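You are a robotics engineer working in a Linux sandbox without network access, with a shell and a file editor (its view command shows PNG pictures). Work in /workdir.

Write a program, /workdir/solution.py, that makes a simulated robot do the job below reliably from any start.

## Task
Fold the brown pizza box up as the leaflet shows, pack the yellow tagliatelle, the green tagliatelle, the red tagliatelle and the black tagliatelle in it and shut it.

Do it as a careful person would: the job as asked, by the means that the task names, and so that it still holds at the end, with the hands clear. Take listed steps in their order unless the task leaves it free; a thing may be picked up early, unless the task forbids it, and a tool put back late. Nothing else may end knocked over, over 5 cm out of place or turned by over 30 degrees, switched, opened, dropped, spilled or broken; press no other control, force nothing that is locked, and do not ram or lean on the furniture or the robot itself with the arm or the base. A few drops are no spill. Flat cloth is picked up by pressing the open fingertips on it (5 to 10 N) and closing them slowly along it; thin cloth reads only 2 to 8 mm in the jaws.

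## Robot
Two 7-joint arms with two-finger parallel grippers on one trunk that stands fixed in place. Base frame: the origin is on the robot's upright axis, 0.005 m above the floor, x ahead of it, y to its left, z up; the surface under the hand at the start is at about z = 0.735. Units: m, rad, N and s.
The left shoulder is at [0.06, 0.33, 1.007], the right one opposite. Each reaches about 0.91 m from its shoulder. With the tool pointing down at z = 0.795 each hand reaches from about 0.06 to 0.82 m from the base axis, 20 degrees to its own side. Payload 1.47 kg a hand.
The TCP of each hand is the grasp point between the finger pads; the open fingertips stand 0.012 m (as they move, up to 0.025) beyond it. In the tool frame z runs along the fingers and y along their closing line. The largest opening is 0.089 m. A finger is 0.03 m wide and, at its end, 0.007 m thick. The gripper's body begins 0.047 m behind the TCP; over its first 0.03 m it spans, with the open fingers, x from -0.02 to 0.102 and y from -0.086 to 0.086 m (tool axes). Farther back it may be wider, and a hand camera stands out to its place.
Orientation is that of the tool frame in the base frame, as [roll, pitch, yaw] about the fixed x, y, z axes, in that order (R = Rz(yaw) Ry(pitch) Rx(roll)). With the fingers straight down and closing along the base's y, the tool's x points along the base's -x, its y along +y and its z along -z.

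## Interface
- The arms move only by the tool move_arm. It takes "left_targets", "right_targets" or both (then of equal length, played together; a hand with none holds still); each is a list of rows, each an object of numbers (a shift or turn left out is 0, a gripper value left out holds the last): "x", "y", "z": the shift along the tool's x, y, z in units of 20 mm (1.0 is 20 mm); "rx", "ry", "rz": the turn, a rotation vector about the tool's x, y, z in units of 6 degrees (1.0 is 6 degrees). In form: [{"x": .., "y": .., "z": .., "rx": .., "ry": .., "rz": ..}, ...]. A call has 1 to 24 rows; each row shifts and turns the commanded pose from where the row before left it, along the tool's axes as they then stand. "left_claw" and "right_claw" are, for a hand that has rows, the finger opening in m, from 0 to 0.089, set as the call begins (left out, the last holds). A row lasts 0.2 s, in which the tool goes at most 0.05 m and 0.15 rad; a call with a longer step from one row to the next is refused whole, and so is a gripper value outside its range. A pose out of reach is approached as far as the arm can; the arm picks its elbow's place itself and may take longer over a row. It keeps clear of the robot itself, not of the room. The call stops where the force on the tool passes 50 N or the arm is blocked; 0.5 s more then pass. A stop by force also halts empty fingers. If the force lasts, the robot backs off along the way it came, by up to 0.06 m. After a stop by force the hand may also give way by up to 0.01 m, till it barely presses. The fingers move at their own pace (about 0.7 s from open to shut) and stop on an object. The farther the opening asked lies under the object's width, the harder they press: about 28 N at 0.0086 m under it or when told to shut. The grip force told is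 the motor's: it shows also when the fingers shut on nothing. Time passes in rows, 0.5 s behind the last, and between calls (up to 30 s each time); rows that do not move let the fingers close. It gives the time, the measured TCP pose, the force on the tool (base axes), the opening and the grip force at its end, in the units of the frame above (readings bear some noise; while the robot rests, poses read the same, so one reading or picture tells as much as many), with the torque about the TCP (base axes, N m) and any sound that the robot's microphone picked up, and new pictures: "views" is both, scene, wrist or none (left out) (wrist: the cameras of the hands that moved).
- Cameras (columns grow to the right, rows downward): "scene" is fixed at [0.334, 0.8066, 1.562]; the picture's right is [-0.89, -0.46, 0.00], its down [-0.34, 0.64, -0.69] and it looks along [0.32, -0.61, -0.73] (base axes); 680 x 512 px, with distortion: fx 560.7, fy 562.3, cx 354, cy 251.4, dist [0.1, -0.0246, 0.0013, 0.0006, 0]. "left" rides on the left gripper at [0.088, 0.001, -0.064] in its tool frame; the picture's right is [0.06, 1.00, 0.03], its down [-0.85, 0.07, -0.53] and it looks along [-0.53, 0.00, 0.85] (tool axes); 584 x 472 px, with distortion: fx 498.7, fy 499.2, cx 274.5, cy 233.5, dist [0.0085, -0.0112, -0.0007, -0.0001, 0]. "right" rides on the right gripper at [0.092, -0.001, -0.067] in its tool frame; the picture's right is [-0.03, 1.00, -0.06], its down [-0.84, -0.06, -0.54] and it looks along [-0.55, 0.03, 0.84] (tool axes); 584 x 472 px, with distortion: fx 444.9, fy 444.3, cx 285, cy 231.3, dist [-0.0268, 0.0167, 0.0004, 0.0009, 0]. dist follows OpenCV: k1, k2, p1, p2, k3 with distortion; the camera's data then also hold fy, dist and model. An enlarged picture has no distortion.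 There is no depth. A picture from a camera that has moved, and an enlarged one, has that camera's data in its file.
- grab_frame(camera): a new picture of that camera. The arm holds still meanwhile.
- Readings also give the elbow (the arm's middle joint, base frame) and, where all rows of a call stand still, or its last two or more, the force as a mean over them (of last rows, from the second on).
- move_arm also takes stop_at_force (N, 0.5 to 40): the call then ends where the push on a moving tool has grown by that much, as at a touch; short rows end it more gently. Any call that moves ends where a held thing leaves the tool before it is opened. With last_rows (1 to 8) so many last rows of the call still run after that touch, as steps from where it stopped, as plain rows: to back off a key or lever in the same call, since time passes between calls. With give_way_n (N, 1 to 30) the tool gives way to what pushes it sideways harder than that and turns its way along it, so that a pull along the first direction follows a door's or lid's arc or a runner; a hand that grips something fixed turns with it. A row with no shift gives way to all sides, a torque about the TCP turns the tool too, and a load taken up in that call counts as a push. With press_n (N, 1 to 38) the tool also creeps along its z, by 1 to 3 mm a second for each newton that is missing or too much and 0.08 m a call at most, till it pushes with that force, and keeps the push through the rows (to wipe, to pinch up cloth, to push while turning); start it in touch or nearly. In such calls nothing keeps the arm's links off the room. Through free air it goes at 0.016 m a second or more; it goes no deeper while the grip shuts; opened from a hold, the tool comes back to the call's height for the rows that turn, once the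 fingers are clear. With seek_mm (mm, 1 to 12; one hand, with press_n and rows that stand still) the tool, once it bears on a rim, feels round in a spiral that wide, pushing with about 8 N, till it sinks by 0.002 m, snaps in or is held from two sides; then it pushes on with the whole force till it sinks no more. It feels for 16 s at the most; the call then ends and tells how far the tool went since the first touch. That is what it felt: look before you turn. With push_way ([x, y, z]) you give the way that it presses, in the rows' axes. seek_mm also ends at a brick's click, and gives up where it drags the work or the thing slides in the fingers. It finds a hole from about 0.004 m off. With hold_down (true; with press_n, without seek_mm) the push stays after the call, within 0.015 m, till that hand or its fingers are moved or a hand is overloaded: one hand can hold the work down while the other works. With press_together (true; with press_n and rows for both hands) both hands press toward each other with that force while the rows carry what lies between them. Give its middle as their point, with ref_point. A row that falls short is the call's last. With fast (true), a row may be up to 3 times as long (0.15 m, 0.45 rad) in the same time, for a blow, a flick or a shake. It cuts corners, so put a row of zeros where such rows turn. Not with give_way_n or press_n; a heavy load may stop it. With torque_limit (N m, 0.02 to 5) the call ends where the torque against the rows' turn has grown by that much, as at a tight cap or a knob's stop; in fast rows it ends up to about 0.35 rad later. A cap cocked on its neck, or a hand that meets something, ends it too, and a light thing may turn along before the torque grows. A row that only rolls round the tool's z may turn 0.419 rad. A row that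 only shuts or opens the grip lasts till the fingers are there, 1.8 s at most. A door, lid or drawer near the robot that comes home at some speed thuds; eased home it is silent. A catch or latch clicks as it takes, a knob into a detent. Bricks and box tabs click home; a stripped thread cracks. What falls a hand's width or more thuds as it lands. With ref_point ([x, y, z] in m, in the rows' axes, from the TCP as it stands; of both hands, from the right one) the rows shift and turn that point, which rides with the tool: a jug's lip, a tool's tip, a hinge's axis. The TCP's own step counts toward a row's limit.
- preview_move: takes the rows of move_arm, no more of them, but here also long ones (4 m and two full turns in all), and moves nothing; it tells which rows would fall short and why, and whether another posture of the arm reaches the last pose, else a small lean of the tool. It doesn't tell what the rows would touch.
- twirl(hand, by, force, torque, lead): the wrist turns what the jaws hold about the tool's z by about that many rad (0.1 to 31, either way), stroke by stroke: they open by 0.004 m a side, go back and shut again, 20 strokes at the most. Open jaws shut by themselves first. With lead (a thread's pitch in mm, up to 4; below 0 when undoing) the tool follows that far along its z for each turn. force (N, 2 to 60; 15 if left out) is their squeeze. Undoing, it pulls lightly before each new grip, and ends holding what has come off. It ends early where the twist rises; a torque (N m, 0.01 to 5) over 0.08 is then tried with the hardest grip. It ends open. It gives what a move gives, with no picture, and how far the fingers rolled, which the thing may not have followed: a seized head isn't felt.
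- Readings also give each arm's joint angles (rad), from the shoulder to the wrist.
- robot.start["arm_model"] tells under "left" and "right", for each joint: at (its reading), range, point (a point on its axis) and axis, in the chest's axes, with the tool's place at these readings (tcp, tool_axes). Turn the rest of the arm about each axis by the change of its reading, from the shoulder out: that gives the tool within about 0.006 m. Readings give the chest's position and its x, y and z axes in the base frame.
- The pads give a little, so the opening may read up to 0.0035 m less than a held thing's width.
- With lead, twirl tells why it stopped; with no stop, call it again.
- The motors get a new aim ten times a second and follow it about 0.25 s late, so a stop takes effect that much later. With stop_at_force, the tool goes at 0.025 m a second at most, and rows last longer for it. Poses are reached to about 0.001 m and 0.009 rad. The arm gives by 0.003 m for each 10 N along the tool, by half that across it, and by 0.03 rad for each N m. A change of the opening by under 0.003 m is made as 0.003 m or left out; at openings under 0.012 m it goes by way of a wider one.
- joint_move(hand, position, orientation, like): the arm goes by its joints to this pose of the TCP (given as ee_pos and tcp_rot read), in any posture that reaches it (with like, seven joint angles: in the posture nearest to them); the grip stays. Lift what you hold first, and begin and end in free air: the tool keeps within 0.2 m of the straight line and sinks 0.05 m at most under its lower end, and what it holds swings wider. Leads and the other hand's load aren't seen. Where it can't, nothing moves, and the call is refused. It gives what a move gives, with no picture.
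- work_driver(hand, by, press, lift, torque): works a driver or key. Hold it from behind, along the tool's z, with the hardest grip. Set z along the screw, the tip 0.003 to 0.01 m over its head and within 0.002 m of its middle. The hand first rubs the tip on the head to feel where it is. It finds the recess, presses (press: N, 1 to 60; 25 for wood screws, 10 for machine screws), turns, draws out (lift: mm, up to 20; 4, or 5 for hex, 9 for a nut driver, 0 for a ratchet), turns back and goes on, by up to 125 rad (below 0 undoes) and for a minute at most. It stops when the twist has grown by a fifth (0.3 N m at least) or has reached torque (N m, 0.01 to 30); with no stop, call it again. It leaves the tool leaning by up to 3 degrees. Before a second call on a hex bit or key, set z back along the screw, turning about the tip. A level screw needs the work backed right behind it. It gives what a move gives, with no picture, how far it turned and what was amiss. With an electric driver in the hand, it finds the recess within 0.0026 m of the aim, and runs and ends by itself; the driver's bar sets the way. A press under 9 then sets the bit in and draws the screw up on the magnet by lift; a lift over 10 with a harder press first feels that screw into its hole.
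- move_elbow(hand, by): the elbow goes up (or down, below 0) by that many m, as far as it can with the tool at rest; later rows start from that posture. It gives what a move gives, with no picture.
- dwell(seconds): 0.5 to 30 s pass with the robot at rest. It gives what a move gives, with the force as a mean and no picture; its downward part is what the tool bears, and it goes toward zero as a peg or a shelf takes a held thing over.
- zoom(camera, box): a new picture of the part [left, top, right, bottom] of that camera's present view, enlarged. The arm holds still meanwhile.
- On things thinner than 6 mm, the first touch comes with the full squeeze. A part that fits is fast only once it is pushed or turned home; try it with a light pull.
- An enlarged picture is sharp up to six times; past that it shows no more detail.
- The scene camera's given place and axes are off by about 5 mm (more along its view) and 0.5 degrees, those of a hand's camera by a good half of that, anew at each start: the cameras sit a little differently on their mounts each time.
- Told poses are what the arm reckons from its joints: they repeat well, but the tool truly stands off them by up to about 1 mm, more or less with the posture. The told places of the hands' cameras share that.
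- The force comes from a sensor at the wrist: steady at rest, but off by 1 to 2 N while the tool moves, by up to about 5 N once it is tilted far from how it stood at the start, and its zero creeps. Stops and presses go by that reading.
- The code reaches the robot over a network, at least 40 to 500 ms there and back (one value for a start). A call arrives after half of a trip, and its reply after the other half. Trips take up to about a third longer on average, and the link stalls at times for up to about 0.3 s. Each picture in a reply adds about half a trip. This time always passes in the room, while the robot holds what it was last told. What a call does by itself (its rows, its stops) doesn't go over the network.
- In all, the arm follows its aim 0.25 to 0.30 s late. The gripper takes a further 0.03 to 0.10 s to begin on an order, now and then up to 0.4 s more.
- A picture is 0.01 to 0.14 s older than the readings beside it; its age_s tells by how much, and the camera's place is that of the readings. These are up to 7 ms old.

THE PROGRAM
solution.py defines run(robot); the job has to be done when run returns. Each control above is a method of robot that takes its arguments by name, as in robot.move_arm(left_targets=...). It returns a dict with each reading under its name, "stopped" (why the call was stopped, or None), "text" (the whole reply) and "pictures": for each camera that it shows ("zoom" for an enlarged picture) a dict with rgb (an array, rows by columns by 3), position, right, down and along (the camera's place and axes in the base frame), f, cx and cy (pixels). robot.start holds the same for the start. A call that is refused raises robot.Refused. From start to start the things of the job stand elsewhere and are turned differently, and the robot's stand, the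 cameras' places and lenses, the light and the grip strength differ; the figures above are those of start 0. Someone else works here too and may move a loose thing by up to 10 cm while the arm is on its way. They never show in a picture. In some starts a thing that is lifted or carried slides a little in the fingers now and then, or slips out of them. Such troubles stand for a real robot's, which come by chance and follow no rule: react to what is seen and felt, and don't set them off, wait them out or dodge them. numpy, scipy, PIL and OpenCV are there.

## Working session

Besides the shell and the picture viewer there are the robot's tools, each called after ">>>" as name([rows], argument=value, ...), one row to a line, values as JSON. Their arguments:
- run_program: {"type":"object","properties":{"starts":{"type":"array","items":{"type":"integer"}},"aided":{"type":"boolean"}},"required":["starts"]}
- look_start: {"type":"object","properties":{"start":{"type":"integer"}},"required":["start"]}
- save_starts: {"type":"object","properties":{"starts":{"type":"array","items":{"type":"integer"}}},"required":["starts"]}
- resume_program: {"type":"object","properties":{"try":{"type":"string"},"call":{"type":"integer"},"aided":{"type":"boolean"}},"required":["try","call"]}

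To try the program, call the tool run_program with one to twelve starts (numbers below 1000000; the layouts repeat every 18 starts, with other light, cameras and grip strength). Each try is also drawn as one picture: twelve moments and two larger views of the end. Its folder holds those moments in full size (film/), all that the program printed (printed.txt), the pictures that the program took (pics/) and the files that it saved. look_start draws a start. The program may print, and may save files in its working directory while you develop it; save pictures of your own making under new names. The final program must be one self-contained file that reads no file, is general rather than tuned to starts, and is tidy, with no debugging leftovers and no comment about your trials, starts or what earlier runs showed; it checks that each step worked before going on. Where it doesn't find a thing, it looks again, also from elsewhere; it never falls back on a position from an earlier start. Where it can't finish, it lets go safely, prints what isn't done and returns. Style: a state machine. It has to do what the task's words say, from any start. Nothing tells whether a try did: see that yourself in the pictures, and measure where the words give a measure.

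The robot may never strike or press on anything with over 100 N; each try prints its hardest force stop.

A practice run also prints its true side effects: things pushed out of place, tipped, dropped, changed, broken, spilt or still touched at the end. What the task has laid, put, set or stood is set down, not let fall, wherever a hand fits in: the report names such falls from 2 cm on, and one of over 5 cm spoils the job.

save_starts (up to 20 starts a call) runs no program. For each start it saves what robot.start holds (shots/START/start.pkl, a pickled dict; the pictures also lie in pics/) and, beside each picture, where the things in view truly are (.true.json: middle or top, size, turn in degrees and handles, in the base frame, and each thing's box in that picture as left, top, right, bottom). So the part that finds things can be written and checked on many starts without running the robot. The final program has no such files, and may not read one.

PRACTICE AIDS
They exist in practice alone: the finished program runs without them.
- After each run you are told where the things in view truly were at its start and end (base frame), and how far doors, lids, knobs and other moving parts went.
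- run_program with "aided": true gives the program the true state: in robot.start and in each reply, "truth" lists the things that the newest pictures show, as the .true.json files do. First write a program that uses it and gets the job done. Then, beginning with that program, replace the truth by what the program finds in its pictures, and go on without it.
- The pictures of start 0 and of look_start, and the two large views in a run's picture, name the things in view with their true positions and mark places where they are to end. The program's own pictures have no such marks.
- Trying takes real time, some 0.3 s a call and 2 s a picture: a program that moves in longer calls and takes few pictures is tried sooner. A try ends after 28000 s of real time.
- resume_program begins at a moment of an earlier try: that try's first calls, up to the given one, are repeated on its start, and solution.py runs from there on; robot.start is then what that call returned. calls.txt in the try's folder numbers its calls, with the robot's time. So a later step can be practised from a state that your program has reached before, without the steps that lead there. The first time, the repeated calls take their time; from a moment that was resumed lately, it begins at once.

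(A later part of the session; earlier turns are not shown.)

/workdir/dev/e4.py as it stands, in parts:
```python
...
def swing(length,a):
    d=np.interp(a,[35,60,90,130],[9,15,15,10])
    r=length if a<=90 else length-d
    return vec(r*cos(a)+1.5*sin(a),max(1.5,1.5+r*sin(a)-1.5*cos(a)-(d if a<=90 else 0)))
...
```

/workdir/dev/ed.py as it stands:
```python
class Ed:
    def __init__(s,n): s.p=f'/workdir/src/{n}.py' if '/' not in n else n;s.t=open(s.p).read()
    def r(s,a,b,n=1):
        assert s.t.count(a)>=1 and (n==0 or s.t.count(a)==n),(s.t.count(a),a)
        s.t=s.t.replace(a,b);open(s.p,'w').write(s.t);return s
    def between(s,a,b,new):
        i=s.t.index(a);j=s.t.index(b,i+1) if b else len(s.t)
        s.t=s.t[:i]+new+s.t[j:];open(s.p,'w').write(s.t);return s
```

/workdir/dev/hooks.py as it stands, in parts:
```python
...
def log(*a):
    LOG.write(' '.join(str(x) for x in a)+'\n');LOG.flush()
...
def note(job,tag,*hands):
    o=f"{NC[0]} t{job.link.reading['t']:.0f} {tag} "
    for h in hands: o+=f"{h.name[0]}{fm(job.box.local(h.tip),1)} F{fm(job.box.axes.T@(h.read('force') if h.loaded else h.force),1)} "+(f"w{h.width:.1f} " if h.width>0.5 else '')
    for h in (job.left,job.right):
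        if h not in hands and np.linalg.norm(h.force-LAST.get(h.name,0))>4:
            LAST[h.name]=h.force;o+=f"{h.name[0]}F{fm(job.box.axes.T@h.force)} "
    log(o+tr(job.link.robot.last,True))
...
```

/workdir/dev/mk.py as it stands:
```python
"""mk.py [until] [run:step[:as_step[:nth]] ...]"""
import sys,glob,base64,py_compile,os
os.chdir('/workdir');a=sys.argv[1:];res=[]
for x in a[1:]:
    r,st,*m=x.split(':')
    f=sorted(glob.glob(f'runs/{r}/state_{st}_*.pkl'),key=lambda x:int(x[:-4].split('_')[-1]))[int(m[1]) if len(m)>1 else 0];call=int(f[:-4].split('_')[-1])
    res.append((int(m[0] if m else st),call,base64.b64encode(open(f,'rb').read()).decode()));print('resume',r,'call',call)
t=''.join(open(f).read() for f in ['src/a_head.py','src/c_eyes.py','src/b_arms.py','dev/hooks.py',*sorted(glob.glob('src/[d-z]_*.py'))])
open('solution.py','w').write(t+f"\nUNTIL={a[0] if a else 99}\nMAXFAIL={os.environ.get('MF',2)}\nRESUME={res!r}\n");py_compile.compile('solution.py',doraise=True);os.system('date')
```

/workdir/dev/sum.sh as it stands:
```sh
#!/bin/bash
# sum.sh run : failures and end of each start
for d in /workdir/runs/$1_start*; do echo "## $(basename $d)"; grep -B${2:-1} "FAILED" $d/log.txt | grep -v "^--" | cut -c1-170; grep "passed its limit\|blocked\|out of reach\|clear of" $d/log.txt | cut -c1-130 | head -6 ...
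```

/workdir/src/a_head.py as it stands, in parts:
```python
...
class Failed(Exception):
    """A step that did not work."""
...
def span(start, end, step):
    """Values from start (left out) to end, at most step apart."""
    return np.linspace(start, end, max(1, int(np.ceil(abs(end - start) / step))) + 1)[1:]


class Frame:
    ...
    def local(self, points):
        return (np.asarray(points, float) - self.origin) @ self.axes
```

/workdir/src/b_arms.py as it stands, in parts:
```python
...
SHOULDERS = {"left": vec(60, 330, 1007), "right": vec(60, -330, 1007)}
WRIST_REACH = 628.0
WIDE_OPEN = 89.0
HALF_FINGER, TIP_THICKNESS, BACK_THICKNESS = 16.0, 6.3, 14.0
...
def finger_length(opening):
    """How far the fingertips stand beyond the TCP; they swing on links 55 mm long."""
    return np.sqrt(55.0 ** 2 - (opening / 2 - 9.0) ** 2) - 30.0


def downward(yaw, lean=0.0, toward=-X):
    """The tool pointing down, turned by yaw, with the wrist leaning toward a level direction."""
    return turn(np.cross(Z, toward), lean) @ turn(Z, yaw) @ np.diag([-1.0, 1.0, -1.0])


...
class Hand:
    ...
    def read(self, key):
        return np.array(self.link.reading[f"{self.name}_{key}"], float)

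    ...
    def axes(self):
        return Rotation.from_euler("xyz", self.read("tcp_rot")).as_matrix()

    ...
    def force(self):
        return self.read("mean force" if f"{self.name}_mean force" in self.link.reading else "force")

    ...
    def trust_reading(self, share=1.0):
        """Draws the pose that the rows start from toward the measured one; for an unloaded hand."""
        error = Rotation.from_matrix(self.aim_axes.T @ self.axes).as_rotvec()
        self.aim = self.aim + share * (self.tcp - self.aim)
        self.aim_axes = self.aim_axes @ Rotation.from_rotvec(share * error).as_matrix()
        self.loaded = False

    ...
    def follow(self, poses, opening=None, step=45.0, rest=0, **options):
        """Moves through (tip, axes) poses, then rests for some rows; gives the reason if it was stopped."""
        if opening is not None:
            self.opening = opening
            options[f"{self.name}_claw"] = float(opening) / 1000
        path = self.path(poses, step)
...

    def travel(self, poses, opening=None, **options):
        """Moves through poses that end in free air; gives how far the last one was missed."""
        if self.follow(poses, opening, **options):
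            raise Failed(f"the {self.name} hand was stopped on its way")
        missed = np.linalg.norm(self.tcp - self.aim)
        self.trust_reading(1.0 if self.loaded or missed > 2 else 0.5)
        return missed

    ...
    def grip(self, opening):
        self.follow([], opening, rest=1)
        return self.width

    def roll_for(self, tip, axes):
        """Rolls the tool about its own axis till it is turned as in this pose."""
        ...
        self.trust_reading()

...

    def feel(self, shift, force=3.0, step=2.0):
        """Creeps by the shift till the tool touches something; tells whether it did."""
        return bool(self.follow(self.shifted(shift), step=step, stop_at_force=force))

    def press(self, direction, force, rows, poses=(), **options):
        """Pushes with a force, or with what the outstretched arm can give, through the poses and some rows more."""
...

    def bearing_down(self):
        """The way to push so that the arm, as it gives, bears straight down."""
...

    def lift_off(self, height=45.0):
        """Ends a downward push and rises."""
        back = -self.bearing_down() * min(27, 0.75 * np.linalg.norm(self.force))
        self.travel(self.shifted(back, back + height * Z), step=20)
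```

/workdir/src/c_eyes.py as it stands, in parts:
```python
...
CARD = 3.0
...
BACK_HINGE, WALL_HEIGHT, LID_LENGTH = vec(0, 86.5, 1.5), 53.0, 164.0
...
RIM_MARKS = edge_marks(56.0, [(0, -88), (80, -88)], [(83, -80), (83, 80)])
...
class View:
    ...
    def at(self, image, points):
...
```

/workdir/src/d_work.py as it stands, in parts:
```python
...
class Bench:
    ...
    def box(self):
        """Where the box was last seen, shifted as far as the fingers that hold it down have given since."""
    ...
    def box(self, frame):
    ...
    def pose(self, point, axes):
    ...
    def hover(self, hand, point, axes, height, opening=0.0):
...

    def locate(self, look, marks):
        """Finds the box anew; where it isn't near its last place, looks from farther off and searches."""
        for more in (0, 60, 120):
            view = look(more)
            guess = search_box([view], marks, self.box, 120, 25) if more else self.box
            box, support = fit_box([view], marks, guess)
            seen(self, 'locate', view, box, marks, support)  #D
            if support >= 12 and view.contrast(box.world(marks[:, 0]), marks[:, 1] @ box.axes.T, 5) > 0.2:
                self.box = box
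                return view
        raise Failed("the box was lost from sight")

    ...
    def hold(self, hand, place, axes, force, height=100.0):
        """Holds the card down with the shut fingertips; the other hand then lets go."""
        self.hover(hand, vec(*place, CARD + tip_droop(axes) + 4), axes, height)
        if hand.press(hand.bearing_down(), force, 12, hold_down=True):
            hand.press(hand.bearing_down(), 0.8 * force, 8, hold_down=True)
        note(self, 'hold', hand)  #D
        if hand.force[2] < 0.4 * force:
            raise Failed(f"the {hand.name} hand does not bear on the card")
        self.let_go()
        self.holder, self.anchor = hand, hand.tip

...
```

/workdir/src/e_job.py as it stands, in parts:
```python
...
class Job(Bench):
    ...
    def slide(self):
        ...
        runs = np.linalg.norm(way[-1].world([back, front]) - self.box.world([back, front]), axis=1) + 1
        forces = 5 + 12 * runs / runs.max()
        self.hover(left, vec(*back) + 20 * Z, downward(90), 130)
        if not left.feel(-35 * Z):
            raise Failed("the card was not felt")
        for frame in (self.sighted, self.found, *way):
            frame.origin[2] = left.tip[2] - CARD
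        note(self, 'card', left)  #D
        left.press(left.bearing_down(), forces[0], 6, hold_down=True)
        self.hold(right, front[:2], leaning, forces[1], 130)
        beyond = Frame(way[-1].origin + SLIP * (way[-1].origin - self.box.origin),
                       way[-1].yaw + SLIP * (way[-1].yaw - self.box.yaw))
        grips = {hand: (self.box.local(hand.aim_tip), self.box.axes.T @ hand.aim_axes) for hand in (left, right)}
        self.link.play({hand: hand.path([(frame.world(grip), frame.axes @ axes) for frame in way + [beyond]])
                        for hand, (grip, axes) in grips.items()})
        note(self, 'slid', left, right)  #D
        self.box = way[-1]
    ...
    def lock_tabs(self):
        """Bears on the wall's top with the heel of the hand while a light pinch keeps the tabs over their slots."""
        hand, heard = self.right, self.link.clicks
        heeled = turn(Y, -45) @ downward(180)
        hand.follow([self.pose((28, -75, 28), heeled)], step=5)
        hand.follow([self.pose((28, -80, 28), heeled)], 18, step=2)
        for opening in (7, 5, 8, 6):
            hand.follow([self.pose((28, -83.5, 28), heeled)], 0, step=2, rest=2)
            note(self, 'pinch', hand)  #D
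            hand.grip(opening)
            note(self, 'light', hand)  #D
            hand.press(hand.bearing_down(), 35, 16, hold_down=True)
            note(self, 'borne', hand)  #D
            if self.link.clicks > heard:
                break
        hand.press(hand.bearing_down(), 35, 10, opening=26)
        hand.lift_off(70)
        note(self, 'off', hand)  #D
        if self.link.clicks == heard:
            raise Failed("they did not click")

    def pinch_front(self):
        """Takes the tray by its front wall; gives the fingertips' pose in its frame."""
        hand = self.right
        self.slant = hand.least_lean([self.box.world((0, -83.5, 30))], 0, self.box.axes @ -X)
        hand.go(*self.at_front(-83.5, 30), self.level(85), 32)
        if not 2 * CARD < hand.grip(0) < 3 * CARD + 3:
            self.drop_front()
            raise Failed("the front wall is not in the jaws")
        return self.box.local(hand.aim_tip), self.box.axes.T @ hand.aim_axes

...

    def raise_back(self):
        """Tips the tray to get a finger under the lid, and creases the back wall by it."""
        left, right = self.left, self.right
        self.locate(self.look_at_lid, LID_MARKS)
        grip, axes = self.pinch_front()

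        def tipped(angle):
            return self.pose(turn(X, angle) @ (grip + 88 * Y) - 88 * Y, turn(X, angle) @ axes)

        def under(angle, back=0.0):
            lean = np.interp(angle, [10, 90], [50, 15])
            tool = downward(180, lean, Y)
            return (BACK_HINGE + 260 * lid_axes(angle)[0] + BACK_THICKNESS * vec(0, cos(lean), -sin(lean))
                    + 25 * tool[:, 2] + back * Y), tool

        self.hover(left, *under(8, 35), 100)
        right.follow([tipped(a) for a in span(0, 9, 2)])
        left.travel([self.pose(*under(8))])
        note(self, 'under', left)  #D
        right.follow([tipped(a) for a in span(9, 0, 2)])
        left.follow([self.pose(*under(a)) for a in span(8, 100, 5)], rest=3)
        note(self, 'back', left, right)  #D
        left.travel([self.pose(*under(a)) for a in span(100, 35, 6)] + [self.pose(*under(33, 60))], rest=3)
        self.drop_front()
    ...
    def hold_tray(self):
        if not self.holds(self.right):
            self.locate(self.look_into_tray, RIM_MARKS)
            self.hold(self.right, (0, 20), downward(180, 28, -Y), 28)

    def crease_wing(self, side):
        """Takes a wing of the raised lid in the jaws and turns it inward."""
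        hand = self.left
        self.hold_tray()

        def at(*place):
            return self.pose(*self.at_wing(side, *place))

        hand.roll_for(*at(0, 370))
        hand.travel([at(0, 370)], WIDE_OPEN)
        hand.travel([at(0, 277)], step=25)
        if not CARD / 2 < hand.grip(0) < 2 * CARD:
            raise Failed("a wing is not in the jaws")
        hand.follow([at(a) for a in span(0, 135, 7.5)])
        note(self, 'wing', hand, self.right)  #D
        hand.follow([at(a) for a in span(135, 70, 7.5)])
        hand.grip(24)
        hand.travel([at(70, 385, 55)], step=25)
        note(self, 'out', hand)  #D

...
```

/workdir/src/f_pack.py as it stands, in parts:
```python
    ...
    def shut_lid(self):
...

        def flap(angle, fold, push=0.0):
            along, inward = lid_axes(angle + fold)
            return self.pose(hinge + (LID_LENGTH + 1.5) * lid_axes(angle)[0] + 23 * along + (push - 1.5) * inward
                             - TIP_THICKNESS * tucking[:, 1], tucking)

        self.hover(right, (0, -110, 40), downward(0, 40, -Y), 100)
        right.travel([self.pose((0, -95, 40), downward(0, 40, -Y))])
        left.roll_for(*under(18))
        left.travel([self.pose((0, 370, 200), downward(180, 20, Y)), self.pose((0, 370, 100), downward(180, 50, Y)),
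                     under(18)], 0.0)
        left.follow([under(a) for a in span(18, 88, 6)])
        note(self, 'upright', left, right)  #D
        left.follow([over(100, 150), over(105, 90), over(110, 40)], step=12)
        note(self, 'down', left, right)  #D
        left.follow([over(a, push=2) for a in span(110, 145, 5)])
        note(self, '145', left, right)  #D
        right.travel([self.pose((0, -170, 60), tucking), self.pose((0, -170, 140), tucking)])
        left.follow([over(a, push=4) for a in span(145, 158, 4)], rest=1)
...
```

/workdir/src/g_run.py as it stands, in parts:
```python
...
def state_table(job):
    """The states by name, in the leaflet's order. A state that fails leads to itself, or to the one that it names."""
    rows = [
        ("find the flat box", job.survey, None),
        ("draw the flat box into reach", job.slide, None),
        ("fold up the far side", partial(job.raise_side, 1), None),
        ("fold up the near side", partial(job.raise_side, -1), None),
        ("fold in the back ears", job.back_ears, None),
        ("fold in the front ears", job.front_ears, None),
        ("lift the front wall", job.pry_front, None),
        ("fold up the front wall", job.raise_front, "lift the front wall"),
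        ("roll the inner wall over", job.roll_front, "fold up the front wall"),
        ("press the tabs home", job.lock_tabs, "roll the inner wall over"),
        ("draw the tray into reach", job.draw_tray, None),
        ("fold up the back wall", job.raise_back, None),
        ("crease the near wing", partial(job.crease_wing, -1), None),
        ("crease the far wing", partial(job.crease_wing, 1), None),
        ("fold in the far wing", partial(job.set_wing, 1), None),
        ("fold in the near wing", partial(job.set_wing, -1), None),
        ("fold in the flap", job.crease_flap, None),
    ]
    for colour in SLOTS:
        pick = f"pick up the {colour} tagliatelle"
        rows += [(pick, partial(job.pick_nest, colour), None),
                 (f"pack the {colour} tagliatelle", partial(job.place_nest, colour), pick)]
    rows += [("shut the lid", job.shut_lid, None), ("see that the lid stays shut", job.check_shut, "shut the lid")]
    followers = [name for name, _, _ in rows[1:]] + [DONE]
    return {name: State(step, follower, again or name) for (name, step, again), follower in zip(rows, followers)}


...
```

```bash
cd /workdir && python3 - <<'E'
import pickle,re
s=pickle.load(open('shots/0/start.pkl','rb'));m=s['arm_model']['left'];print([j['range'] for j in m['joints']] if 'joints' in m else m.keys())
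for r in('052_start4','052_start0'):
    st={int(l.split()[2]):l.split()[1] for l in open(f'runs/{r}/log.txt') if l.startswith('==')};cur=0;last=None;print(r)
    for l in open(f'runs/{r}/all.txt'):
        n=int(l.split()[0])
        if n-1 in st: cur=int(st[n-1])
        q=re.search(r' l\[\d+\] \S+ \S+ \S+ F\([^)]*\) w\d+ q\(([^)]*)\)',l)
        if q and (10<=cur<=16 or cur==25) and (r[-1]=='4' or cur in(11,12)):
            v=[float(x) for x in q[1].split()]
            if last is None or max(abs(a-b) for a,b in zip(v,last))>0.75: print(f' {cur}/{n} {q[1]}'+('!' if 'reach' in l else ''),end=';');last=v
    print()
E
```

```text
dict_keys(['at', 'range', 'point', 'axis', 'slides', 'tcp', 'tool_axes'])
052_start4
 10/126 -0.9 0.5 0.9 2.1 -0.1 0.8 -2.9; 11/137 -1.3 -0.3 1.2 2.2 0.3 1.1 -0.2; 11/138 -1.2 1.1 0.8 1.4 0.0 1.3 -0.5; 11/142 -0.8 0.3 1.1 1.8 -0.0 1.1 0.3; 11/147 -1.5 1.2 1.5 1.4 -0.5 1.6 -2.7; 12/150 -2.5 0.3 2.6 2.2 -0.2 1.3 1.8; 12/155 -2.5 -0.1 2.5 1.5 0.0 1.6 -3.1; 12/164 -1.9 1.6 1.6 2.0 -0.6 1.5 -3.0; 12/167 -1.6 1.1 1.3 2.0 -0.1 1.1 -1.0; 12/168 -1.8 1.3 1.5 2.2 -0.4 1.1 -1.9; 13/171 -1.8 0.7 1.3 1.9 0.2 1.4 -0.4; 13/172 -0.8 1.4 1.0 0.5 0.0 1.7 -0.2; 13/175 -1.3 1.5 1.5 1.6 -0.5 1.3 -2.3; 13/176 -1.1 1.3 1.3 1.3 -0.2 1.3 -1.3; 14/179 -1.0 1.1 0.9 0.9 0.1 1.7 0.4; 14/183 -0.1 1.2 0.8 0.3 -0.4 2.1 0.2; 14/188 -0.9 1.5 1.0 0.5 0.1 1.9 0.3; 15/189 -0.9 1.6 1.1 0.4 -0.0 1.9 -1.0; 15/190 -1.7 1.2 1.1 1.6 -0.0 1.5 -1.1; 15/192 -1.9 0.4 2.0 2.3 -0.1 1.0 -0.4; 15/193 -2.3 0.4 2.4 2.6 -0.4 0.4 0.5; 15/198 -1.7 1.2 1.1 1.6 -0.0 1.5 -1.1; 16/202 -0.5 0.5 0.6 1.9 -1.1 1.3 0.8; 16/203 -1.0 0.3 0.9 1.9 -0.3 1.0 0.1; 25/281 -0.7 0.1 0.8 1.5 -0.1 1.6 1.7; 25/286 -0.7 0.1 0.8 1.5 -0.1 1.6 0.1; 25/289 -0.9 0.6 0.8 2.0 0.5 0.8 -0.4;
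052_start0
 11/132 -0.7 -0.3 0.9 2.3 0.3 1.1 -2.9; 11/136 -1.2 -0.9 1.2 2.2 0.8 1.4 -0.3; 11/137 -2.9 -0.9 2.3 1.9 1.3 1.6 -1.2; 11/142 -1.6 -0.6 1.8 1.7 0.8 1.3 0.1; 11/143 -2.5 -0.5 2.0 2.0 1.1 1.5 -1.0; 11/147 -3.1 -0.1 2.6 2.0 0.7 1.4 -3.1!; 11/148 -2.2 0.4 2.7 2.3 -0.2 1.3 -2.4; 12/150 -2.2 0.4 2.7 2.2 -0.2 1.3 2.2; 12/155 -2.1 -0.1 2.4 1.5 0.0 1.6 -2.7; 12/156 -2.1 1.5 1.4 2.5 -0.5 1.1 -3.1; 12/159 -1.6 1.1 1.3 2.4 0.1 0.7 -1.0; 12/160 -1.8 1.3 1.4 2.5 -0.4 0.7 -1.8;
```

```bash
cd /workdir && python3 - <<'E'
exec(open('/workdir/dev/ed.py').read())
b=Ed('b_arms')
b.r('''        """Moves through poses that end in free air; gives how far the last one was missed."""
        if self.follow(poses, opening, **options):''','''        """Moves through poses that end in free air, easing into the last; gives how far that one was missed."""
        (before, _), (tip, axes) = [(self.aim_tip, None), *poses][-2:]
        short = tip + (before - tip) * 6 / max(12, np.linalg.norm(before - tip))
        if self.follow([*poses[:-1], (short, axes), (tip, axes)], opening, **options):''')
b.r('''    def feel(self''','''    def swing(self, tip, axes, posture):
        """Goes by the joints to a pose in free air, with the arm as near to a posture as it can be."""
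        self.link.reading = self.link.robot.joint_move(
            hand=self.name, position=((tip - axes[:, 2] * finger_length(self.opening)) / 1000).tolist(),
            orientation=Rotation.from_matrix(axes).as_euler("xyz").tolist(), like=posture)
        self.trust_reading()

    def feel(self''')
b.r('''    def lift_off(self''','''    def bear_down(self, force, rows=10):
        """Lands gently on what is under the tool, then pushes down on it and keeps pushing."""
        if force > 15 and self.force[2] < 6:
            self.press(self.bearing_down(), 11, 6, hold_down=True)
        return self.press(self.bearing_down(), force, rows, hold_down=True)

    def lift_off(self''')
b.r("WRIST_REACH = 628.0\n","LEFT_ELBOW_OUT = [-1.2, 1.0, 1.0, 1.8, 0.0, 1.2, -0.3]\nWRIST_REACH = 628.0\n")
d=Ed('d_work')
d.r('''        if hand.press(hand.bearing_down(), force, 12, hold_down=True):
            hand.press(hand.bearing_down(), 0.8 * force, 8, hold_down=True)''','''        if hand.bear_down(force):
            hand.bear_down(0.8 * force)''')
d.r('''    def locate(self''','''    def go_behind_lid(self):
        """Brings the left hand high behind the lid, with all its joints far from their ends."""
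        self.left.swing(*self.pose((-20, 370, 270), downward(180, 35, Y)), LEFT_ELBOW_OUT)

    def locate(self''')
e=Ed('e_job')
e.r("left.press(left.bearing_down(), forces[0], 6, hold_down=True)","left.bear_down(forces[0], 6)")
e.between("        hand.follow([self.pose((28, -75, 28)","    def pinch_front",'''        for light in (7, 5, 8):
            for opening, height in ((32, 27), (25, 28), (18, 31), (12, 34), (0, 35)):
                hand.follow([self.pose((28, max(opening, 9) / 2 - 88, height), heeled)], opening, step=5 if opening > 30 else 1.5)
            note(self, 'pinch', hand)  #D
            hand.grip(light)
            hand.bear_down(35, 14)
            note(self, 'borne', hand)  #D
            if self.link.clicks > heard:
                break
        hand.press(hand.bearing_down(), 35, 8, opening=26)
        hand.lift_off(70)
        note(self, 'off', hand)  #D
        if self.link.clicks == heard:
            raise Failed("they did not click")

''')
e.r('''    def raise_back(self):''','''    def seat_tabs(self):
        hand = self.right
        self.hover(hand, (0, -82, 63), downward(180), 75)
        hand.bear_down(37, 14)
        note(self, 'home', hand)  #D
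        height = self.box.local(hand.tip)[2]
        hand.lift_off(25)
        if abs(height - WALL_HEIGHT - CARD) > 4:
            raise Failed("the front wall's top was not felt")

    def raise_back(self):''')
e.r('''        self.hover(left, *under(8, 35), 100)''','''        self.go_behind_lid()
        self.hover(left, *under(8, 35), 100)''')
e.r('''            self.locate(self.look_into_tray, RIM_MARKS)
''','''            self.locate(self.look_into_tray, RIM_MARKS)
            self.go_behind_lid()
''')
e.r("hand.roll_for(*at(0, 370))","hand.roll_for(*at(20, 370))").r("[at(0, 370)]","[at(20, 370)]").r("[at(0, 277)]","[at(20, 277)]").r("span(0, 135, 7.5)","span(20, 135, 7.5)")
f=Ed('f_pack')
f.r('''        left.roll_for(*under(18))
        left.travel([self.pose((0, 370, 200), downward(180, 20, Y)), self.pose((0, 370, 100), downward(180, 50, Y)),
                     under(18)], 0.0)''','''        self.go_behind_lid()
        left.travel([self.pose((0, 370, 100), downward(180, 50, Y)), under(18)], 0.0)''')
g=Ed('g_run')
g.r('"press the tabs home", job.lock_tabs','"lock the tabs", job.lock_tabs')
g.r('''        ("fold up the back wall"''','''        ("press the tabs home", job.seat_tabs, "draw the tray into reach"),
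        ("fold up the back wall"''')
E
sed -i 's/grep "passed its limit\\|blocked\\|out of reach\\|clear of" $d\/log.txt |/grep "passed its limit\\|blocked\\|out of reach\\|clear of" $d\/log.txt | grep -v "short by 0.00[0-6] m and 0.0[0-5 ]" | sed "s\/ hand out of reach, approached as far as the arm can\/\/; s\/ (1 is at the shoulder)\/\/; s\/(the readings.*\/\/" |/; s/tail -1 $d\/log.txt | cut -c1-200/tail -1 $d\/log.txt | cut -c1-50/' dev/sum.sh; MF=3 python3 dev/mk.py 99
```

```text
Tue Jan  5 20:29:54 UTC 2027
```

>>> run_program(starts=[3,5,6,8,10,13], aided=true)

```text
start 3: the program ran to its end; ended at 613 s after 316 calls; force stops 0; side effects: none; picture: runs/053_start3/film.png
truly, at the start (base frame, m): brown pizza box middle [0.606, 0.094, 0.743], turned 16.0 degrees; tagliatelle middle [0.729, -0.275, 0.755], turned -160.0 degrees; brown pizza box inside top [0.605, 0.095, 0.745], turned 16.0 degrees; tagliatelle middle [0.605, -0.296, 0.755], turned -48.0 degrees; tagliatelle middle [0.68, -0.174, 0.755], turned -74.0 degrees; tagliatelle middle [0.537, -0.193, 0.755], turned -28.0 degrees; brown pizza box left back ear middle [0.47, 0.171, 0.743], turned to 0.0 degrees (shut 90.0, open 0.0); brown pizza box left side middle [0.502, 0.063, 0.743], turned to 0.0 degrees (shut 90.0, open 0.0); brown pizza box back wall middle [0.574, 0.202, 0.743], turned to -0.0 degrees (shut 90.0, open 0.0); brown pizza box left lid wing middle [0.448, 0.281, 0.743], turned to 0.0 degrees (shut 90.0, open 0.0); herb oil bottle middle [0.674, -0.41, 0.842], turned -115.0 degrees; brown pizza box left front ear middle [0.534, -0.045, 0.743], turned to -0.0 degrees (shut 90.0, open 0.0); brown pizza box lid middle [0.543, 0.306, 0.743], turned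 to -0.0 degrees (shut 90.0, open 0.0); brown pizza box front wall middle [0.638, -0.015, 0.743], turned to -0.0 degrees (shut 90.0, open 0.0); brown pizza box right back ear middle [0.677, 0.232, 0.743], turned to 0.0 degrees (shut 90.0, open 0.0); brown pizza box wall top middle [0.646, -0.044, 0.743], turned to -0.0 degrees (shut 90.0, open 0.0)
truly, at the end (base frame, m): brown pizza box middle [0.557, -0.016, 0.743], turned 4.0 degrees; brown pizza box wall top middle [0.563, -0.1, 0.796], turned to 86.9 degrees (shut 90.0, open 0.0); brown pizza box front wall middle [0.563, -0.103, 0.77], turned to 89.5 degrees (shut 90.0, open 0.0); brown pizza box inner wall middle [0.562, -0.096, 0.77], turned to 92.3 degrees (shut 90.0, open 0.0); brown pizza box lid flap middle [0.562, -0.091, 0.773], turned to 87.0 degrees (shut 90.0, open 0.0); brown pizza box left front ear middle [0.51, -0.103, 0.77], turned to 89.6 degrees (shut 90.0, open 0.0); herb oil bottle middle [0.674, -0.41, 0.842], turned -115.0 degrees; brown pizza box lid middle [0.556, -0.009, 0.796], turned to 92.7 degrees (shut 90.0, open 0.0); brown pizza box left lid wing middle [0.48, -0.018, 0.775], turned to 92.1 degrees (shut 90.0, open 0.0); brown pizza box right lid wing middle [0.633, -0.007, 0.775], turned to 89.6 degrees (shut 90.0, open 0.0); brown pizza box left side middle [0.475, -0.022, 0.77], turned to 89.3 degrees (shut 90.0, open 0.0); brown pizza box right side middle [0.638, -0.011, 0.77], turned to 89.3 degrees (shut 90.0, open 0.0); green salt vial middle [0.817, -0.438, 0.797], turned 59.0 degrees; brown pizza box left back ear middle [0.498, 0.063, 0.77], turned to 89.5 degrees (shut 90.0, open 0.0); brown pizza box back wall middle [0.55, 0.071, 0.77], turned to 87.6 degrees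 (shut 90.0, open 0.0)
truly, parts that move: brown pizza box left back ear turns from 90 (shut) to 0 (open) degrees: 0 at the start, -78.1 to 167.5 on the way, 89.5 at the end; brown pizza box left side turns from 90 (shut) to 0 (open) degrees: 0 at the start, -0.1 to 161.5 on the way, 89.3 at the end; brown pizza box back wall turns from 90 (shut) to 0 (open) degrees: -0 at the start, -0.1 to 90.5 on the way, 87.6 at the end; brown pizza box left lid wing turns from 90 (shut) to 0 (open) degrees: 0 at the start, 0 to 172 on the way, 92.1 at the end; brown pizza box left front ear turns from 90 (shut) to 0 (open) degrees: -0 at the start, -78.1 to 161.2 on the way, 89.6 at the end; brown pizza box lid turns from 90 (shut) to 0 (open) degrees: -0 at the start, -1.7 to 92.7 on the way, 92.7 at the end; brown pizza box front wall turns from 90 (shut) to 0 (open) degrees: -0 at the start, -0.1 to 91.5 on the way, 89.5 at the end; brown pizza box right back ear turns from 90 (shut) to 0 (open) degrees: 0 at the start, -76.8 to 167.8 on the way, 89.5 at the end

start 5: the program ran to its end; ended at 614 s after 317 calls; force stops 0; side effects: none; picture: runs/053_start5/film.png
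truly, at the start (base frame, m): brown pizza box middle [0.506, 0.111, 0.743], turned 4.0 degrees; tagliatelle middle [0.606, -0.122, 0.755], turned -168.0 degrees; brown pizza box inside top [0.506, 0.113, 0.744], turned 4.0 degrees; tagliatelle middle [0.66, -0.338, 0.755], turned 7.0 degrees; tagliatelle middle [0.719, -0.097, 0.755], turned 76.0 degrees; tagliatelle middle [0.727, -0.189, 0.755], turned -147.0 degrees; brown pizza box right back ear middle [0.605, 0.231, 0.743], turned to 0.0 degrees (shut 90.0, open 0.0); brown pizza box back wall middle [0.497, 0.224, 0.743], turned to -0.0 degrees (shut 90.0, open 0.0); brown pizza box right side middle [0.614, 0.119, 0.743], turned to -0.0 degrees (shut 90.0, open 0.0); brown pizza box right lid wing middle [0.586, 0.342, 0.743], turned to 0.0 degrees (shut 90.0, open 0.0); brown pizza box lid middle [0.489, 0.332, 0.743], turned to 0.0 degrees (shut 90.0, open 0.0); brown pizza box left back ear middle [0.389, 0.215, 0.743], turned to 0.0 degrees (shut 90.0, open 0.0); brown pizza box left side middle [0.398, 0.103, 0.743], turned to -0.0 degrees (shut 90.0, open 0.0); brown pizza box right front ear middle [0.622, 0.007, 0.743], turned to -0.0 degrees (shut 90.0, open 0.0); brown pizza box inner wall middle [0.519, -0.061, 0.743], turned to -0.0 degrees (shut 90.0, open 0.0); brown pizza box left lid wing middle [0.391, 0.327, 0.743], turned to 0.0 degrees (shut 90.0, open 0.0)
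truly, at the end (base frame, m): brown pizza box middle [0.475, 0.081, 0.743], turned 3.0 degrees; brown pizza box wall top middle [0.479, -0.003, 0.796], turned to 81.7 degrees (shut 90.0, open 0.0); brown pizza box front wall middle [0.479, -0.006, 0.769], turned to 89.5 degrees (shut 90.0, open 0.0); brown pizza box inner wall middle [0.479, 0.001, 0.771], turned to 97.5 degrees (shut 90.0, open 0.0); brown pizza box lid flap middle [0.479, 0.005, 0.772], turned to 89.0 degrees (shut 90.0, open 0.0); brown pizza box left front ear middle [0.427, -0.005, 0.77], turned to 89.6 degrees (shut 90.0, open 0.0); brown pizza box lid middle [0.475, 0.086, 0.795], turned to 91.1 degrees (shut 90.0, open 0.0); brown pizza box right lid wing middle [0.552, 0.086, 0.774], turned to 89.8 degrees (shut 90.0, open 0.0); brown pizza box left lid wing middle [0.398, 0.079, 0.774], turned to 89.8 degrees (shut 90.0, open 0.0); brown pizza box right side middle [0.557, 0.084, 0.769], turned to 89.3 degrees (shut 90.0, open 0.0); brown pizza box left side middle [0.394, 0.077, 0.769], turned to 89.3 degrees (shut 90.0, open 0.0); brown pizza box back wall middle [0.472, 0.167, 0.769], turned to 89.4 degrees (shut 90.0, open 0.0); brown pizza box left back ear middle [0.419, 0.162, 0.77], turned to 89.6 degrees (shut 90.0, open 0.0); chilli oil bottle middle [0.782, -0.337, 0.842], turned 70.0 degrees; herb oil bottle middle [0.782, -0.452, 0.842], turned 24.0 degrees
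truly, parts that move: brown pizza box right back ear turns from 90 (shut) to 0 (open) degrees: 0 at the start, -74.6 to 167.6 on the way, 89.6 at the end; brown pizza box back wall turns from 90 (shut) to 0 (open) degrees: -0 at the start, -0 to 90.5 on the way, 89.4 at the end; brown pizza box right side turns from 90 (shut) to 0 (open) degrees: -0 at the start, -0 to 160.7 on the way, 89.3 at the end; brown pizza box right lid wing turns from 90 (shut) to 0 (open) degrees: 0 at the start, 0 to 172 on the way, 89.8 at the end; brown pizza box lid turns from 90 (shut) to 0 (open) degrees: 0 at the start, -3.5 to 91.1 on the way, 91.1 at the end; brown pizza box left back ear turns from 90 (shut) to 0 (open) degrees: 0 at the start, -76.6 to 167.5 on the way, 89.6 at the end; brown pizza box left side turns from 90 (shut) to 0 (open) degrees: -0 at the start, -0 to 161.2 on the way, 89.3 at the end; brown pizza box right front ear turns from 90 (shut) to 0 (open) degrees: -0 at the start, -74.6 to 161.6 on the way, 89.6 at the end

start 6: the program ran to its end; ended at 670 s after 314 calls; force stops 0; side effects: none; picture: runs/053_start6/film.png
truly, at the start (base frame, m): brown pizza box middle [0.558, 0.108, 0.738], turned 11.0 degrees; tagliatelle middle [0.506, -0.27, 0.748], turned -106.0 degrees; brown pizza box inside top [0.558, 0.11, 0.739], turned 11.0 degrees; tagliatelle middle [0.435, -0.095, 0.748], turned -33.0 degrees; tagliatelle middle [0.491, -0.141, 0.748], turned -178.0 degrees; tagliatelle middle [0.674, -0.159, 0.748], turned -96.0 degrees; brown pizza box left side middle [0.452, 0.088, 0.738], turned to -0.0 degrees (shut 90.0, open 0.0); brown pizza box left back ear middle [0.431, 0.198, 0.738], turned to 0.0 degrees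 (shut 90.0, open 0.0); brown pizza box back wall middle [0.536, 0.22, 0.738], turned to -0.0 degrees (shut 90.0, open 0.0); tumbler middle [0.491, -0.45, 0.782], turned 110.0 degrees; brown pizza box left front ear middle [0.473, -0.023, 0.738], turned to -0.0 degrees (shut 90.0, open 0.0); brown pizza box front wall middle [0.58, -0.003, 0.738], turned to -0.0 degrees (shut 90.0, open 0.0); brown pizza box left lid wing middle [0.419, 0.31, 0.738], turned to 0.0 degrees (shut 90.0, open 0.0); brown pizza box inner wall middle [0.591, -0.061, 0.738], turned to -0.0 degrees (shut 90.0, open 0.0); brown pizza box wall top middle [0.585, -0.032, 0.738], turned to -0.0 degrees (shut 90.0, open 0.0); brown pizza box lid middle [0.516, 0.326, 0.738], turned to 0.0 degrees (shut 90.0, open 0.0)
truly, at the end (base frame, m): brown pizza box middle [0.442, 0.111, 0.738], turned 2.0 degrees; brown pizza box wall top middle [0.445, 0.027, 0.791], turned to 86.8 degrees (shut 90.0, open 0.0); brown pizza box front wall middle [0.445, 0.024, 0.764], turned to 89.5 degrees (shut 90.0, open 0.0); brown pizza box inner wall middle [0.445, 0.031, 0.765], turned to 92.4 degrees (shut 90.0, open 0.0); brown pizza box lid flap middle [0.445, 0.036, 0.768], turned to 87.1 degrees (shut 90.0, open 0.0); brown pizza box left front ear middle [0.393, 0.026, 0.764], turned to 89.6 degrees (shut 90.0, open 0.0); brown pizza box lid middle [0.442, 0.118, 0.79], turned to 92.7 degrees (shut 90.0, open 0.0); brown pizza box left lid wing middle [0.366, 0.112, 0.769], turned to 90.7 degrees (shut 90.0, open 0.0); brown pizza box right lid wing middle [0.519, 0.117, 0.769], turned to 89.9 degrees (shut 90.0, open 0.0); brown pizza box left side middle [0.361, 0.108, 0.764], turned to 89.3 degrees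 (shut 90.0, open 0.0); brown pizza box right side middle [0.524, 0.114, 0.764], turned to 89.3 degrees (shut 90.0, open 0.0); brown pizza box back wall middle [0.439, 0.199, 0.764], turned to 87.6 degrees (shut 90.0, open 0.0); brown pizza box left back ear middle [0.387, 0.192, 0.764], turned to 89.5 degrees (shut 90.0, open 0.0); tumbler middle [0.491, -0.45, 0.782], turned 110.0 degrees
truly, parts that move: brown pizza box left side turns from 90 (shut) to 0 (open) degrees: -0 at the start, -0 to 161.7 on the way, 89.3 at the end; brown pizza box left back ear turns from 90 (shut) to 0 (open) degrees: 0 at the start, -78.9 to 165.9 on the way, 89.5 at the end; brown pizza box back wall turns from 90 (shut) to 0 (open) degrees: -0 at the start, -0.1 to 90.5 on the way, 87.6 at the end; brown pizza box left front ear turns from 90 (shut) to 0 (open) degrees: -0 at the start, -78.9 to 161.9 on the way, 89.6 at the end; brown pizza box front wall turns from 90 (shut) to 0 (open) degrees: -0 at the start, -0.1 to 91.1 on the way, 89.5 at the end; brown pizza box left lid wing turns from 90 (shut) to 0 (open) degrees: 0 at the start, 0 to 172 on the way, 90.7 at the end; brown pizza box inner wall turns from 90 (shut) to 0 (open) degrees: -0 at the start, -0 to 122 on the way, 92.4 at the end; brown pizza box wall top turns from 90 (shut) to 0 (open) degrees: -0 at the start, -0.1 to 90.2 on the way, 86.8 at the end

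start 8: the program ran to its end; ended at 654 s after 319 calls; force stops 0; side effects: none; picture: runs/053_start8/film.png
truly, at the start (base frame, m): brown pizza box middle [0.529, 0.171, 0.736], turned 4.0 degrees; tagliatelle middle [0.634, -0.276, 0.748], turned -1.0 degrees; brown pizza box inside top [0.528, 0.172, 0.738], turned 4.0 degrees; tagliatelle middle [0.815, -0.207, 0.748], turned -60.0 degrees; tagliatelle middle [0.73, -0.077, 0.748], turned -120.0 degrees; tagliatelle middle [0.64, -0.145, 0.748], turned 172.0 degrees; brown pizza box left side middle [0.421, 0.163, 0.736], turned to -0.0 degrees (shut 90.0, open 0.0); brown pizza box left front ear middle [0.429, 0.05, 0.736], turned to -0.0 degrees (shut 90.0, open 0.0); brown pizza box left back ear middle [0.413, 0.275, 0.736], turned to 0.0 degrees (shut 90.0, open 0.0); brown pizza box front wall middle [0.537, 0.058, 0.736], turned to -0.0 degrees (shut 90.0, open 0.0); brown pizza box wall top middle [0.539, 0.028, 0.736], turned to -0.0 degrees (shut 90.0, open 0.0); brown pizza box back wall middle [0.52, 0.284, 0.736], turned to -0.0 degrees (shut 90.0, open 0.0); brown pizza box inner wall middle [0.541, -0.002, 0.736], turned to -0.0 degrees (shut 90.0, open 0.0); brown pizza box right side middle [0.636, 0.179, 0.736], turned to -0.0 degrees (shut 90.0, open 0.0); brown pizza box right front ear middle [0.645, 0.066, 0.736], turned to -0.0 degrees (shut 90.0, open 0.0); brown pizza box right back ear middle [0.628, 0.291, 0.736], turned to 0.0 degrees (shut 90.0, open 0.0)
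truly, at the end (base frame, m): brown pizza box middle [0.515, 0.048, 0.736], turned 3.0 degrees; brown pizza box wall top middle [0.52, -0.035, 0.79], turned to 86.4 degrees (shut 90.0, open 0.0); red salt vial middle [0.462, -0.304, 0.79], turned -25.0 degrees; brown pizza box front wall middle [0.52, -0.038, 0.763], turned to 89.5 degrees (shut 90.0, open 0.0); brown pizza box inner wall middle [0.52, -0.031, 0.764], turned to 92.8 degrees (shut 90.0, open 0.0); brown pizza box lid flap middle [0.52, -0.027, 0.766], turned to 87.8 degrees (shut 90.0, open 0.0); brown pizza box left front ear middle [0.468, -0.038, 0.763], turned to 89.6 degrees (shut 90.0, open 0.0); brown pizza box lid middle [0.515, 0.055, 0.789], turned to 92.1 degrees (shut 90.0, open 0.0); brown pizza box left lid wing middle [0.439, 0.047, 0.768], turned to 91.5 degrees (shut 90.0, open 0.0); brown pizza box right lid wing middle [0.591, 0.056, 0.768], turned to 91.2 degrees (shut 90.0, open 0.0); brown pizza box left side middle [0.434, 0.043, 0.763], turned to 89.3 degrees (shut 90.0, open 0.0); brown pizza box right side middle [0.597, 0.053, 0.763], turned to 89.3 degrees (shut 90.0, open 0.0); pink salt rock middle [0.749, -0.319, 0.789], turned -151.0 degrees; brown pizza box back wall middle [0.51, 0.136, 0.763], turned to 88.4 degrees (shut 90.0, open 0.0); brown pizza box left back ear middle [0.458, 0.129, 0.763], turned to 89.5 degrees (shut 90.0, open 0.0)
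truly, parts that move: brown pizza box left side turns from 90 (shut) to 0 (open) degrees: -0 at the start, -0.1 to 160.9 on the way, 89.3 at the end; brown pizza box left front ear turns from 90 (shut) to 0 (open) degrees: -0 at the start, -75.5 to 162.5 on the way, 89.6 at the end; brown pizza box left back ear turns from 90 (shut) to 0 (open) degrees: 0 at the start, -75.5 to 167.1 on the way, 89.5 at the end; brown pizza box front wall turns from 90 (shut) to 0 (open) degrees: -0 at the start, -0.1 to 91.5 on the way, 89.5 at the end; brown pizza box wall top turns from 90 (shut) to 0 (open) degrees: -0 at the start, -0.1 to 89.2 on the way, 86.4 at the end; brown pizza box back wall turns from 90 (shut) to 0 (open) degrees: -0 at the start, -0 to 90.5 on the way, 88.4 at the end; brown pizza box inner wall turns from 90 (shut) to 0 (open) degrees: -0 at the start, -0 to 123 on the way, 92.8 at the end; brown pizza box right side turns from 90 (shut) to 0 (open) degrees: -0 at the start, -0 to 160.5 on the way, 89.3 at the end

start 10: the program ran to its end; ended at 468 s after 218 calls; force stops 3, the hardest at 51 N; side effects: the hand isn't clear of gift box; picture: runs/053_start10/film.png
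truly, at the start (base frame, m): brown pizza box middle [0.612, 0.286, 0.732], turned -24.0 degrees; tagliatelle middle [0.633, -0.011, 0.744], turned -7.0 degrees; brown pizza box inside top [0.613, 0.288, 0.733], turned -24.0 degrees; tagliatelle middle [0.677, -0.101, 0.744], turned -140.0 degrees; tagliatelle middle [0.563, -0.182, 0.744], turned 172.0 degrees; tagliatelle middle [0.533, -0.071, 0.744], turned -153.0 degrees; brown pizza box left front ear middle [0.468, 0.226, 0.732], turned to -0.0 degrees (shut 90.0, open 0.0); brown pizza box left side middle [0.513, 0.329, 0.732], turned to -0.0 degrees (shut 90.0, open 0.0); brown pizza box front wall middle [0.567, 0.182, 0.732], turned to -0.0 degrees (shut 90.0, open 0.0); brown pizza box wall top middle [0.555, 0.155, 0.732], turned to -0.0 degrees (shut 90.0, open 0.0); brown pizza box inner wall middle [0.544, 0.128, 0.732], turned to -0.0 degrees (shut 90.0, open 0.0); brown pizza box left back ear middle [0.558, 0.433, 0.732], turned to 0.0 degrees (shut 90.0, open 0.0); brown pizza box right front ear middle [0.667, 0.14, 0.732], turned to -0.0 degrees (shut 90.0, open 0.0); brown pizza box back wall middle [0.658, 0.39, 0.732], turned to -0.0 degrees (shut 90.0, open 0.0); brown pizza box right side middle [0.712, 0.243, 0.732], turned to -0.0 degrees (shut 90.0, open 0.0)
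truly, at the end (base frame, m): brown pizza box middle [0.558, 0.233, 0.732], turned 0.0 degrees; tagliatelle middle [0.633, -0.011, 0.744], turned -7.0 degrees; brown pizza box inside top [0.558, 0.235, 0.733], turned 0.0 degrees; tagliatelle middle [0.563, -0.182, 0.744], turned 172.0 degrees; brown pizza box left back ear middle [0.503, 0.32, 0.761], turned to 82.6 degrees (shut 90.0, open 0.0); brown pizza box back wall middle [0.559, 0.346, 0.733], turned to 2.6 degrees (shut 90.0, open 0.0); brown pizza box right back ear middle [0.613, 0.318, 0.761], turned to 86.2 degrees (shut 90.0, open 0.0); brown pizza box left side middle [0.474, 0.233, 0.759], turned to 84.1 degrees (shut 90.0, open 0.0); brown pizza box right side middle [0.642, 0.233, 0.759], turned to 84.2 degrees (shut 90.0, open 0.0); brown pizza box inner wall middle [0.558, 0.134, 0.792], turned to 72.5 degrees (shut 90.0, open 0.0); brown pizza box left front ear middle [0.503, 0.148, 0.761], turned to 86.0 degrees (shut 90.0, open 0.0); brown pizza box wall top middle [0.558, 0.112, 0.776], turned to 28.9 degrees (shut 90.0, open 0.0); brown pizza box front wall middle [0.558, 0.129, 0.753], turned to 50.4 degrees (shut 90.0, open 0.0); brown pizza box lid middle [0.559, 0.454, 0.737], turned to -0.7 degrees (shut 90.0, open 0.0); brown pizza box left lid wing middle [0.461, 0.458, 0.737], turned to 0.2 degrees (shut 90.0, open 0.0); brown pizza box right lid wing middle [0.656, 0.457, 0.737], turned to 0.2 degrees (shut 90.0, open 0.0)
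truly, parts that move: brown pizza box left front ear turns from 90 (shut) to 0 (open) degrees: -0 at the start, -71.5 to 161.1 on the way, 86 at the end; brown pizza box left side turns from 90 (shut) to 0 (open) degrees: -0 at the start, -0.1 to 159.9 on the way, 84.1 at the end; brown pizza box front wall turns from 90 (shut) to 0 (open) degrees: -0 at the start, -0.6 to 91.7 on the way, 50.4 at the end; brown pizza box wall top turns from 90 (shut) to 0 (open) degrees: -0 at the start, -0.1 to 70.3 on the way, 28.9 at the end; brown pizza box inner wall turns from 90 (shut) to 0 (open) degrees: -0 at the start, -1 to 123.8 on the way, 72.5 at the end; brown pizza box left back ear turns from 90 (shut) to 0 (open) degrees: 0 at the start, -71.5 to 166.5 on the way, 82.6 at the end; brown pizza box right front ear turns from 90 (shut) to 0 (open) degrees: -0 at the start, -61.1 to 161.4 on the way, 82.8 at the end; brown pizza box back wall turns from 90 (shut) to 0 (open) degrees: -0 at the start, -0.7 to 18.7 on the way, 2.6 at the end
Could not lock the tabs: they did not click.
Could not roll the inner wall over: the inner wall did not come down.
Could not roll the inner wall over: the inner wall did not come down.
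Could not lock the tabs: they did not click.

start 13: the program ran to its end; ended at 594 s after 315 calls; force stops 0; side effects: none; picture: runs/053_start13/film.png
truly, at the start (base frame, m): brown pizza box middle [0.556, 0.299, 0.743], turned 1.0 degrees; tagliatelle middle [0.55, -0.087, 0.754], turned -94.0 degrees; brown pizza box inside top [0.556, 0.301, 0.744], turned 1.0 degrees; tagliatelle middle [0.575, 0.04, 0.754], turned 179.0 degrees; tagliatelle middle [0.45, 0.061, 0.754], turned 115.0 degrees; tagliatelle middle [0.671, -0.085, 0.754], turned -147.0 degrees; brown pizza box left side middle [0.448, 0.297, 0.743], turned to -0.0 degrees (shut 90.0, open 0.0); brown pizza box left front ear middle [0.45, 0.185, 0.743], turned to -0.0 degrees (shut 90.0, open 0.0); brown pizza box left back ear middle [0.446, 0.41, 0.743], turned to 0.0 degrees (shut 90.0, open 0.0); brown pizza box front wall middle [0.558, 0.186, 0.743], turned to -0.0 degrees (shut 90.0, open 0.0); brown pizza box inner wall middle [0.559, 0.127, 0.743], turned to -0.0 degrees (shut 90.0, open 0.0); brown pizza box wall top middle [0.559, 0.156, 0.743], turned to -0.0 degrees (shut 90.0, open 0.0); brown pizza box back wall middle [0.554, 0.413, 0.743], turned to -0.0 degrees (shut 90.0, open 0.0); brown pizza box right side middle [0.664, 0.301, 0.743], turned to -0.0 degrees (shut 90.0, open 0.0); brown pizza box left lid wing middle [0.454, 0.522, 0.743], turned to 0.0 degrees (shut 90.0, open 0.0); brown pizza box right front ear middle [0.666, 0.189, 0.743], turned to -0.0 degrees (shut 90.0, open 0.0)
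truly, at the end (base frame, m): brown pizza box middle [0.515, 0.186, 0.743], turned 2.0 degrees; brown pizza box wall top middle [0.518, 0.103, 0.796], turned to 86.3 degrees (shut 90.0, open 0.0); brown pizza box front wall middle [0.518, 0.099, 0.77], turned to 89.5 degrees (shut 90.0, open 0.0); brown pizza box inner wall middle [0.518, 0.106, 0.77], turned to 92.9 degrees (shut 90.0, open 0.0); brown pizza box lid flap middle [0.517, 0.111, 0.772], turned to 86.9 degrees (shut 90.0, open 0.0); brown pizza box left front ear middle [0.465, 0.101, 0.77], turned to 89.6 degrees (shut 90.0, open 0.0); brown pizza box lid middle [0.515, 0.193, 0.795], turned to 92.9 degrees (shut 90.0, open 0.0); brown pizza box left lid wing middle [0.438, 0.188, 0.775], turned to 89.6 degrees (shut 90.0, open 0.0); brown pizza box left side middle [0.433, 0.184, 0.77], turned to 89.4 degrees (shut 90.0, open 0.0); brown pizza box right lid wing middle [0.592, 0.192, 0.775], turned to 89.0 degrees (shut 90.0, open 0.0); brown pizza box right side middle [0.597, 0.189, 0.77], turned to 89.4 degrees (shut 90.0, open 0.0); brown pizza box left back ear middle [0.46, 0.268, 0.77], turned to 89.5 degrees (shut 90.0, open 0.0); brown pizza box back wall middle [0.512, 0.274, 0.77], turned to 87.6 degrees (shut 90.0, open 0.0)
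truly, parts that move: brown pizza box left side turns from 90 (shut) to 0 (open) degrees: -0 at the start, -0 to 162.1 on the way, 89.4 at the end; brown pizza box left front ear turns from 90 (shut) to 0 (open) degrees: -0 at the start, -78.8 to 163.1 on the way, 89.6 at the end; brown pizza box left back ear turns from 90 (shut) to 0 (open) degrees: 0 at the start, -78.8 to 167.2 on the way, 89.5 at the end; brown pizza box front wall turns from 90 (shut) to 0 (open) degrees: -0 at the start, -0.1 to 90.8 on the way, 89.5 at the end; brown pizza box inner wall turns from 90 (shut) to 0 (open) degrees: -0 at the start, -0 to 126.5 on the way, 92.9 at the end; brown pizza box wall top turns from 90 (shut) to 0 (open) degrees: -0 at the start, -0.1 to 89.5 on the way, 86.3 at the end; brown pizza box back wall turns from 90 (shut) to 0 (open) degrees: -0 at the start, -0.2 to 90.5 on the way, 87.6 at the end; brown pizza box right side turns from 90 (shut) to 0 (open) degrees: -0 at the start, -0 to 161.7 on the way, 89.4 at the end
```

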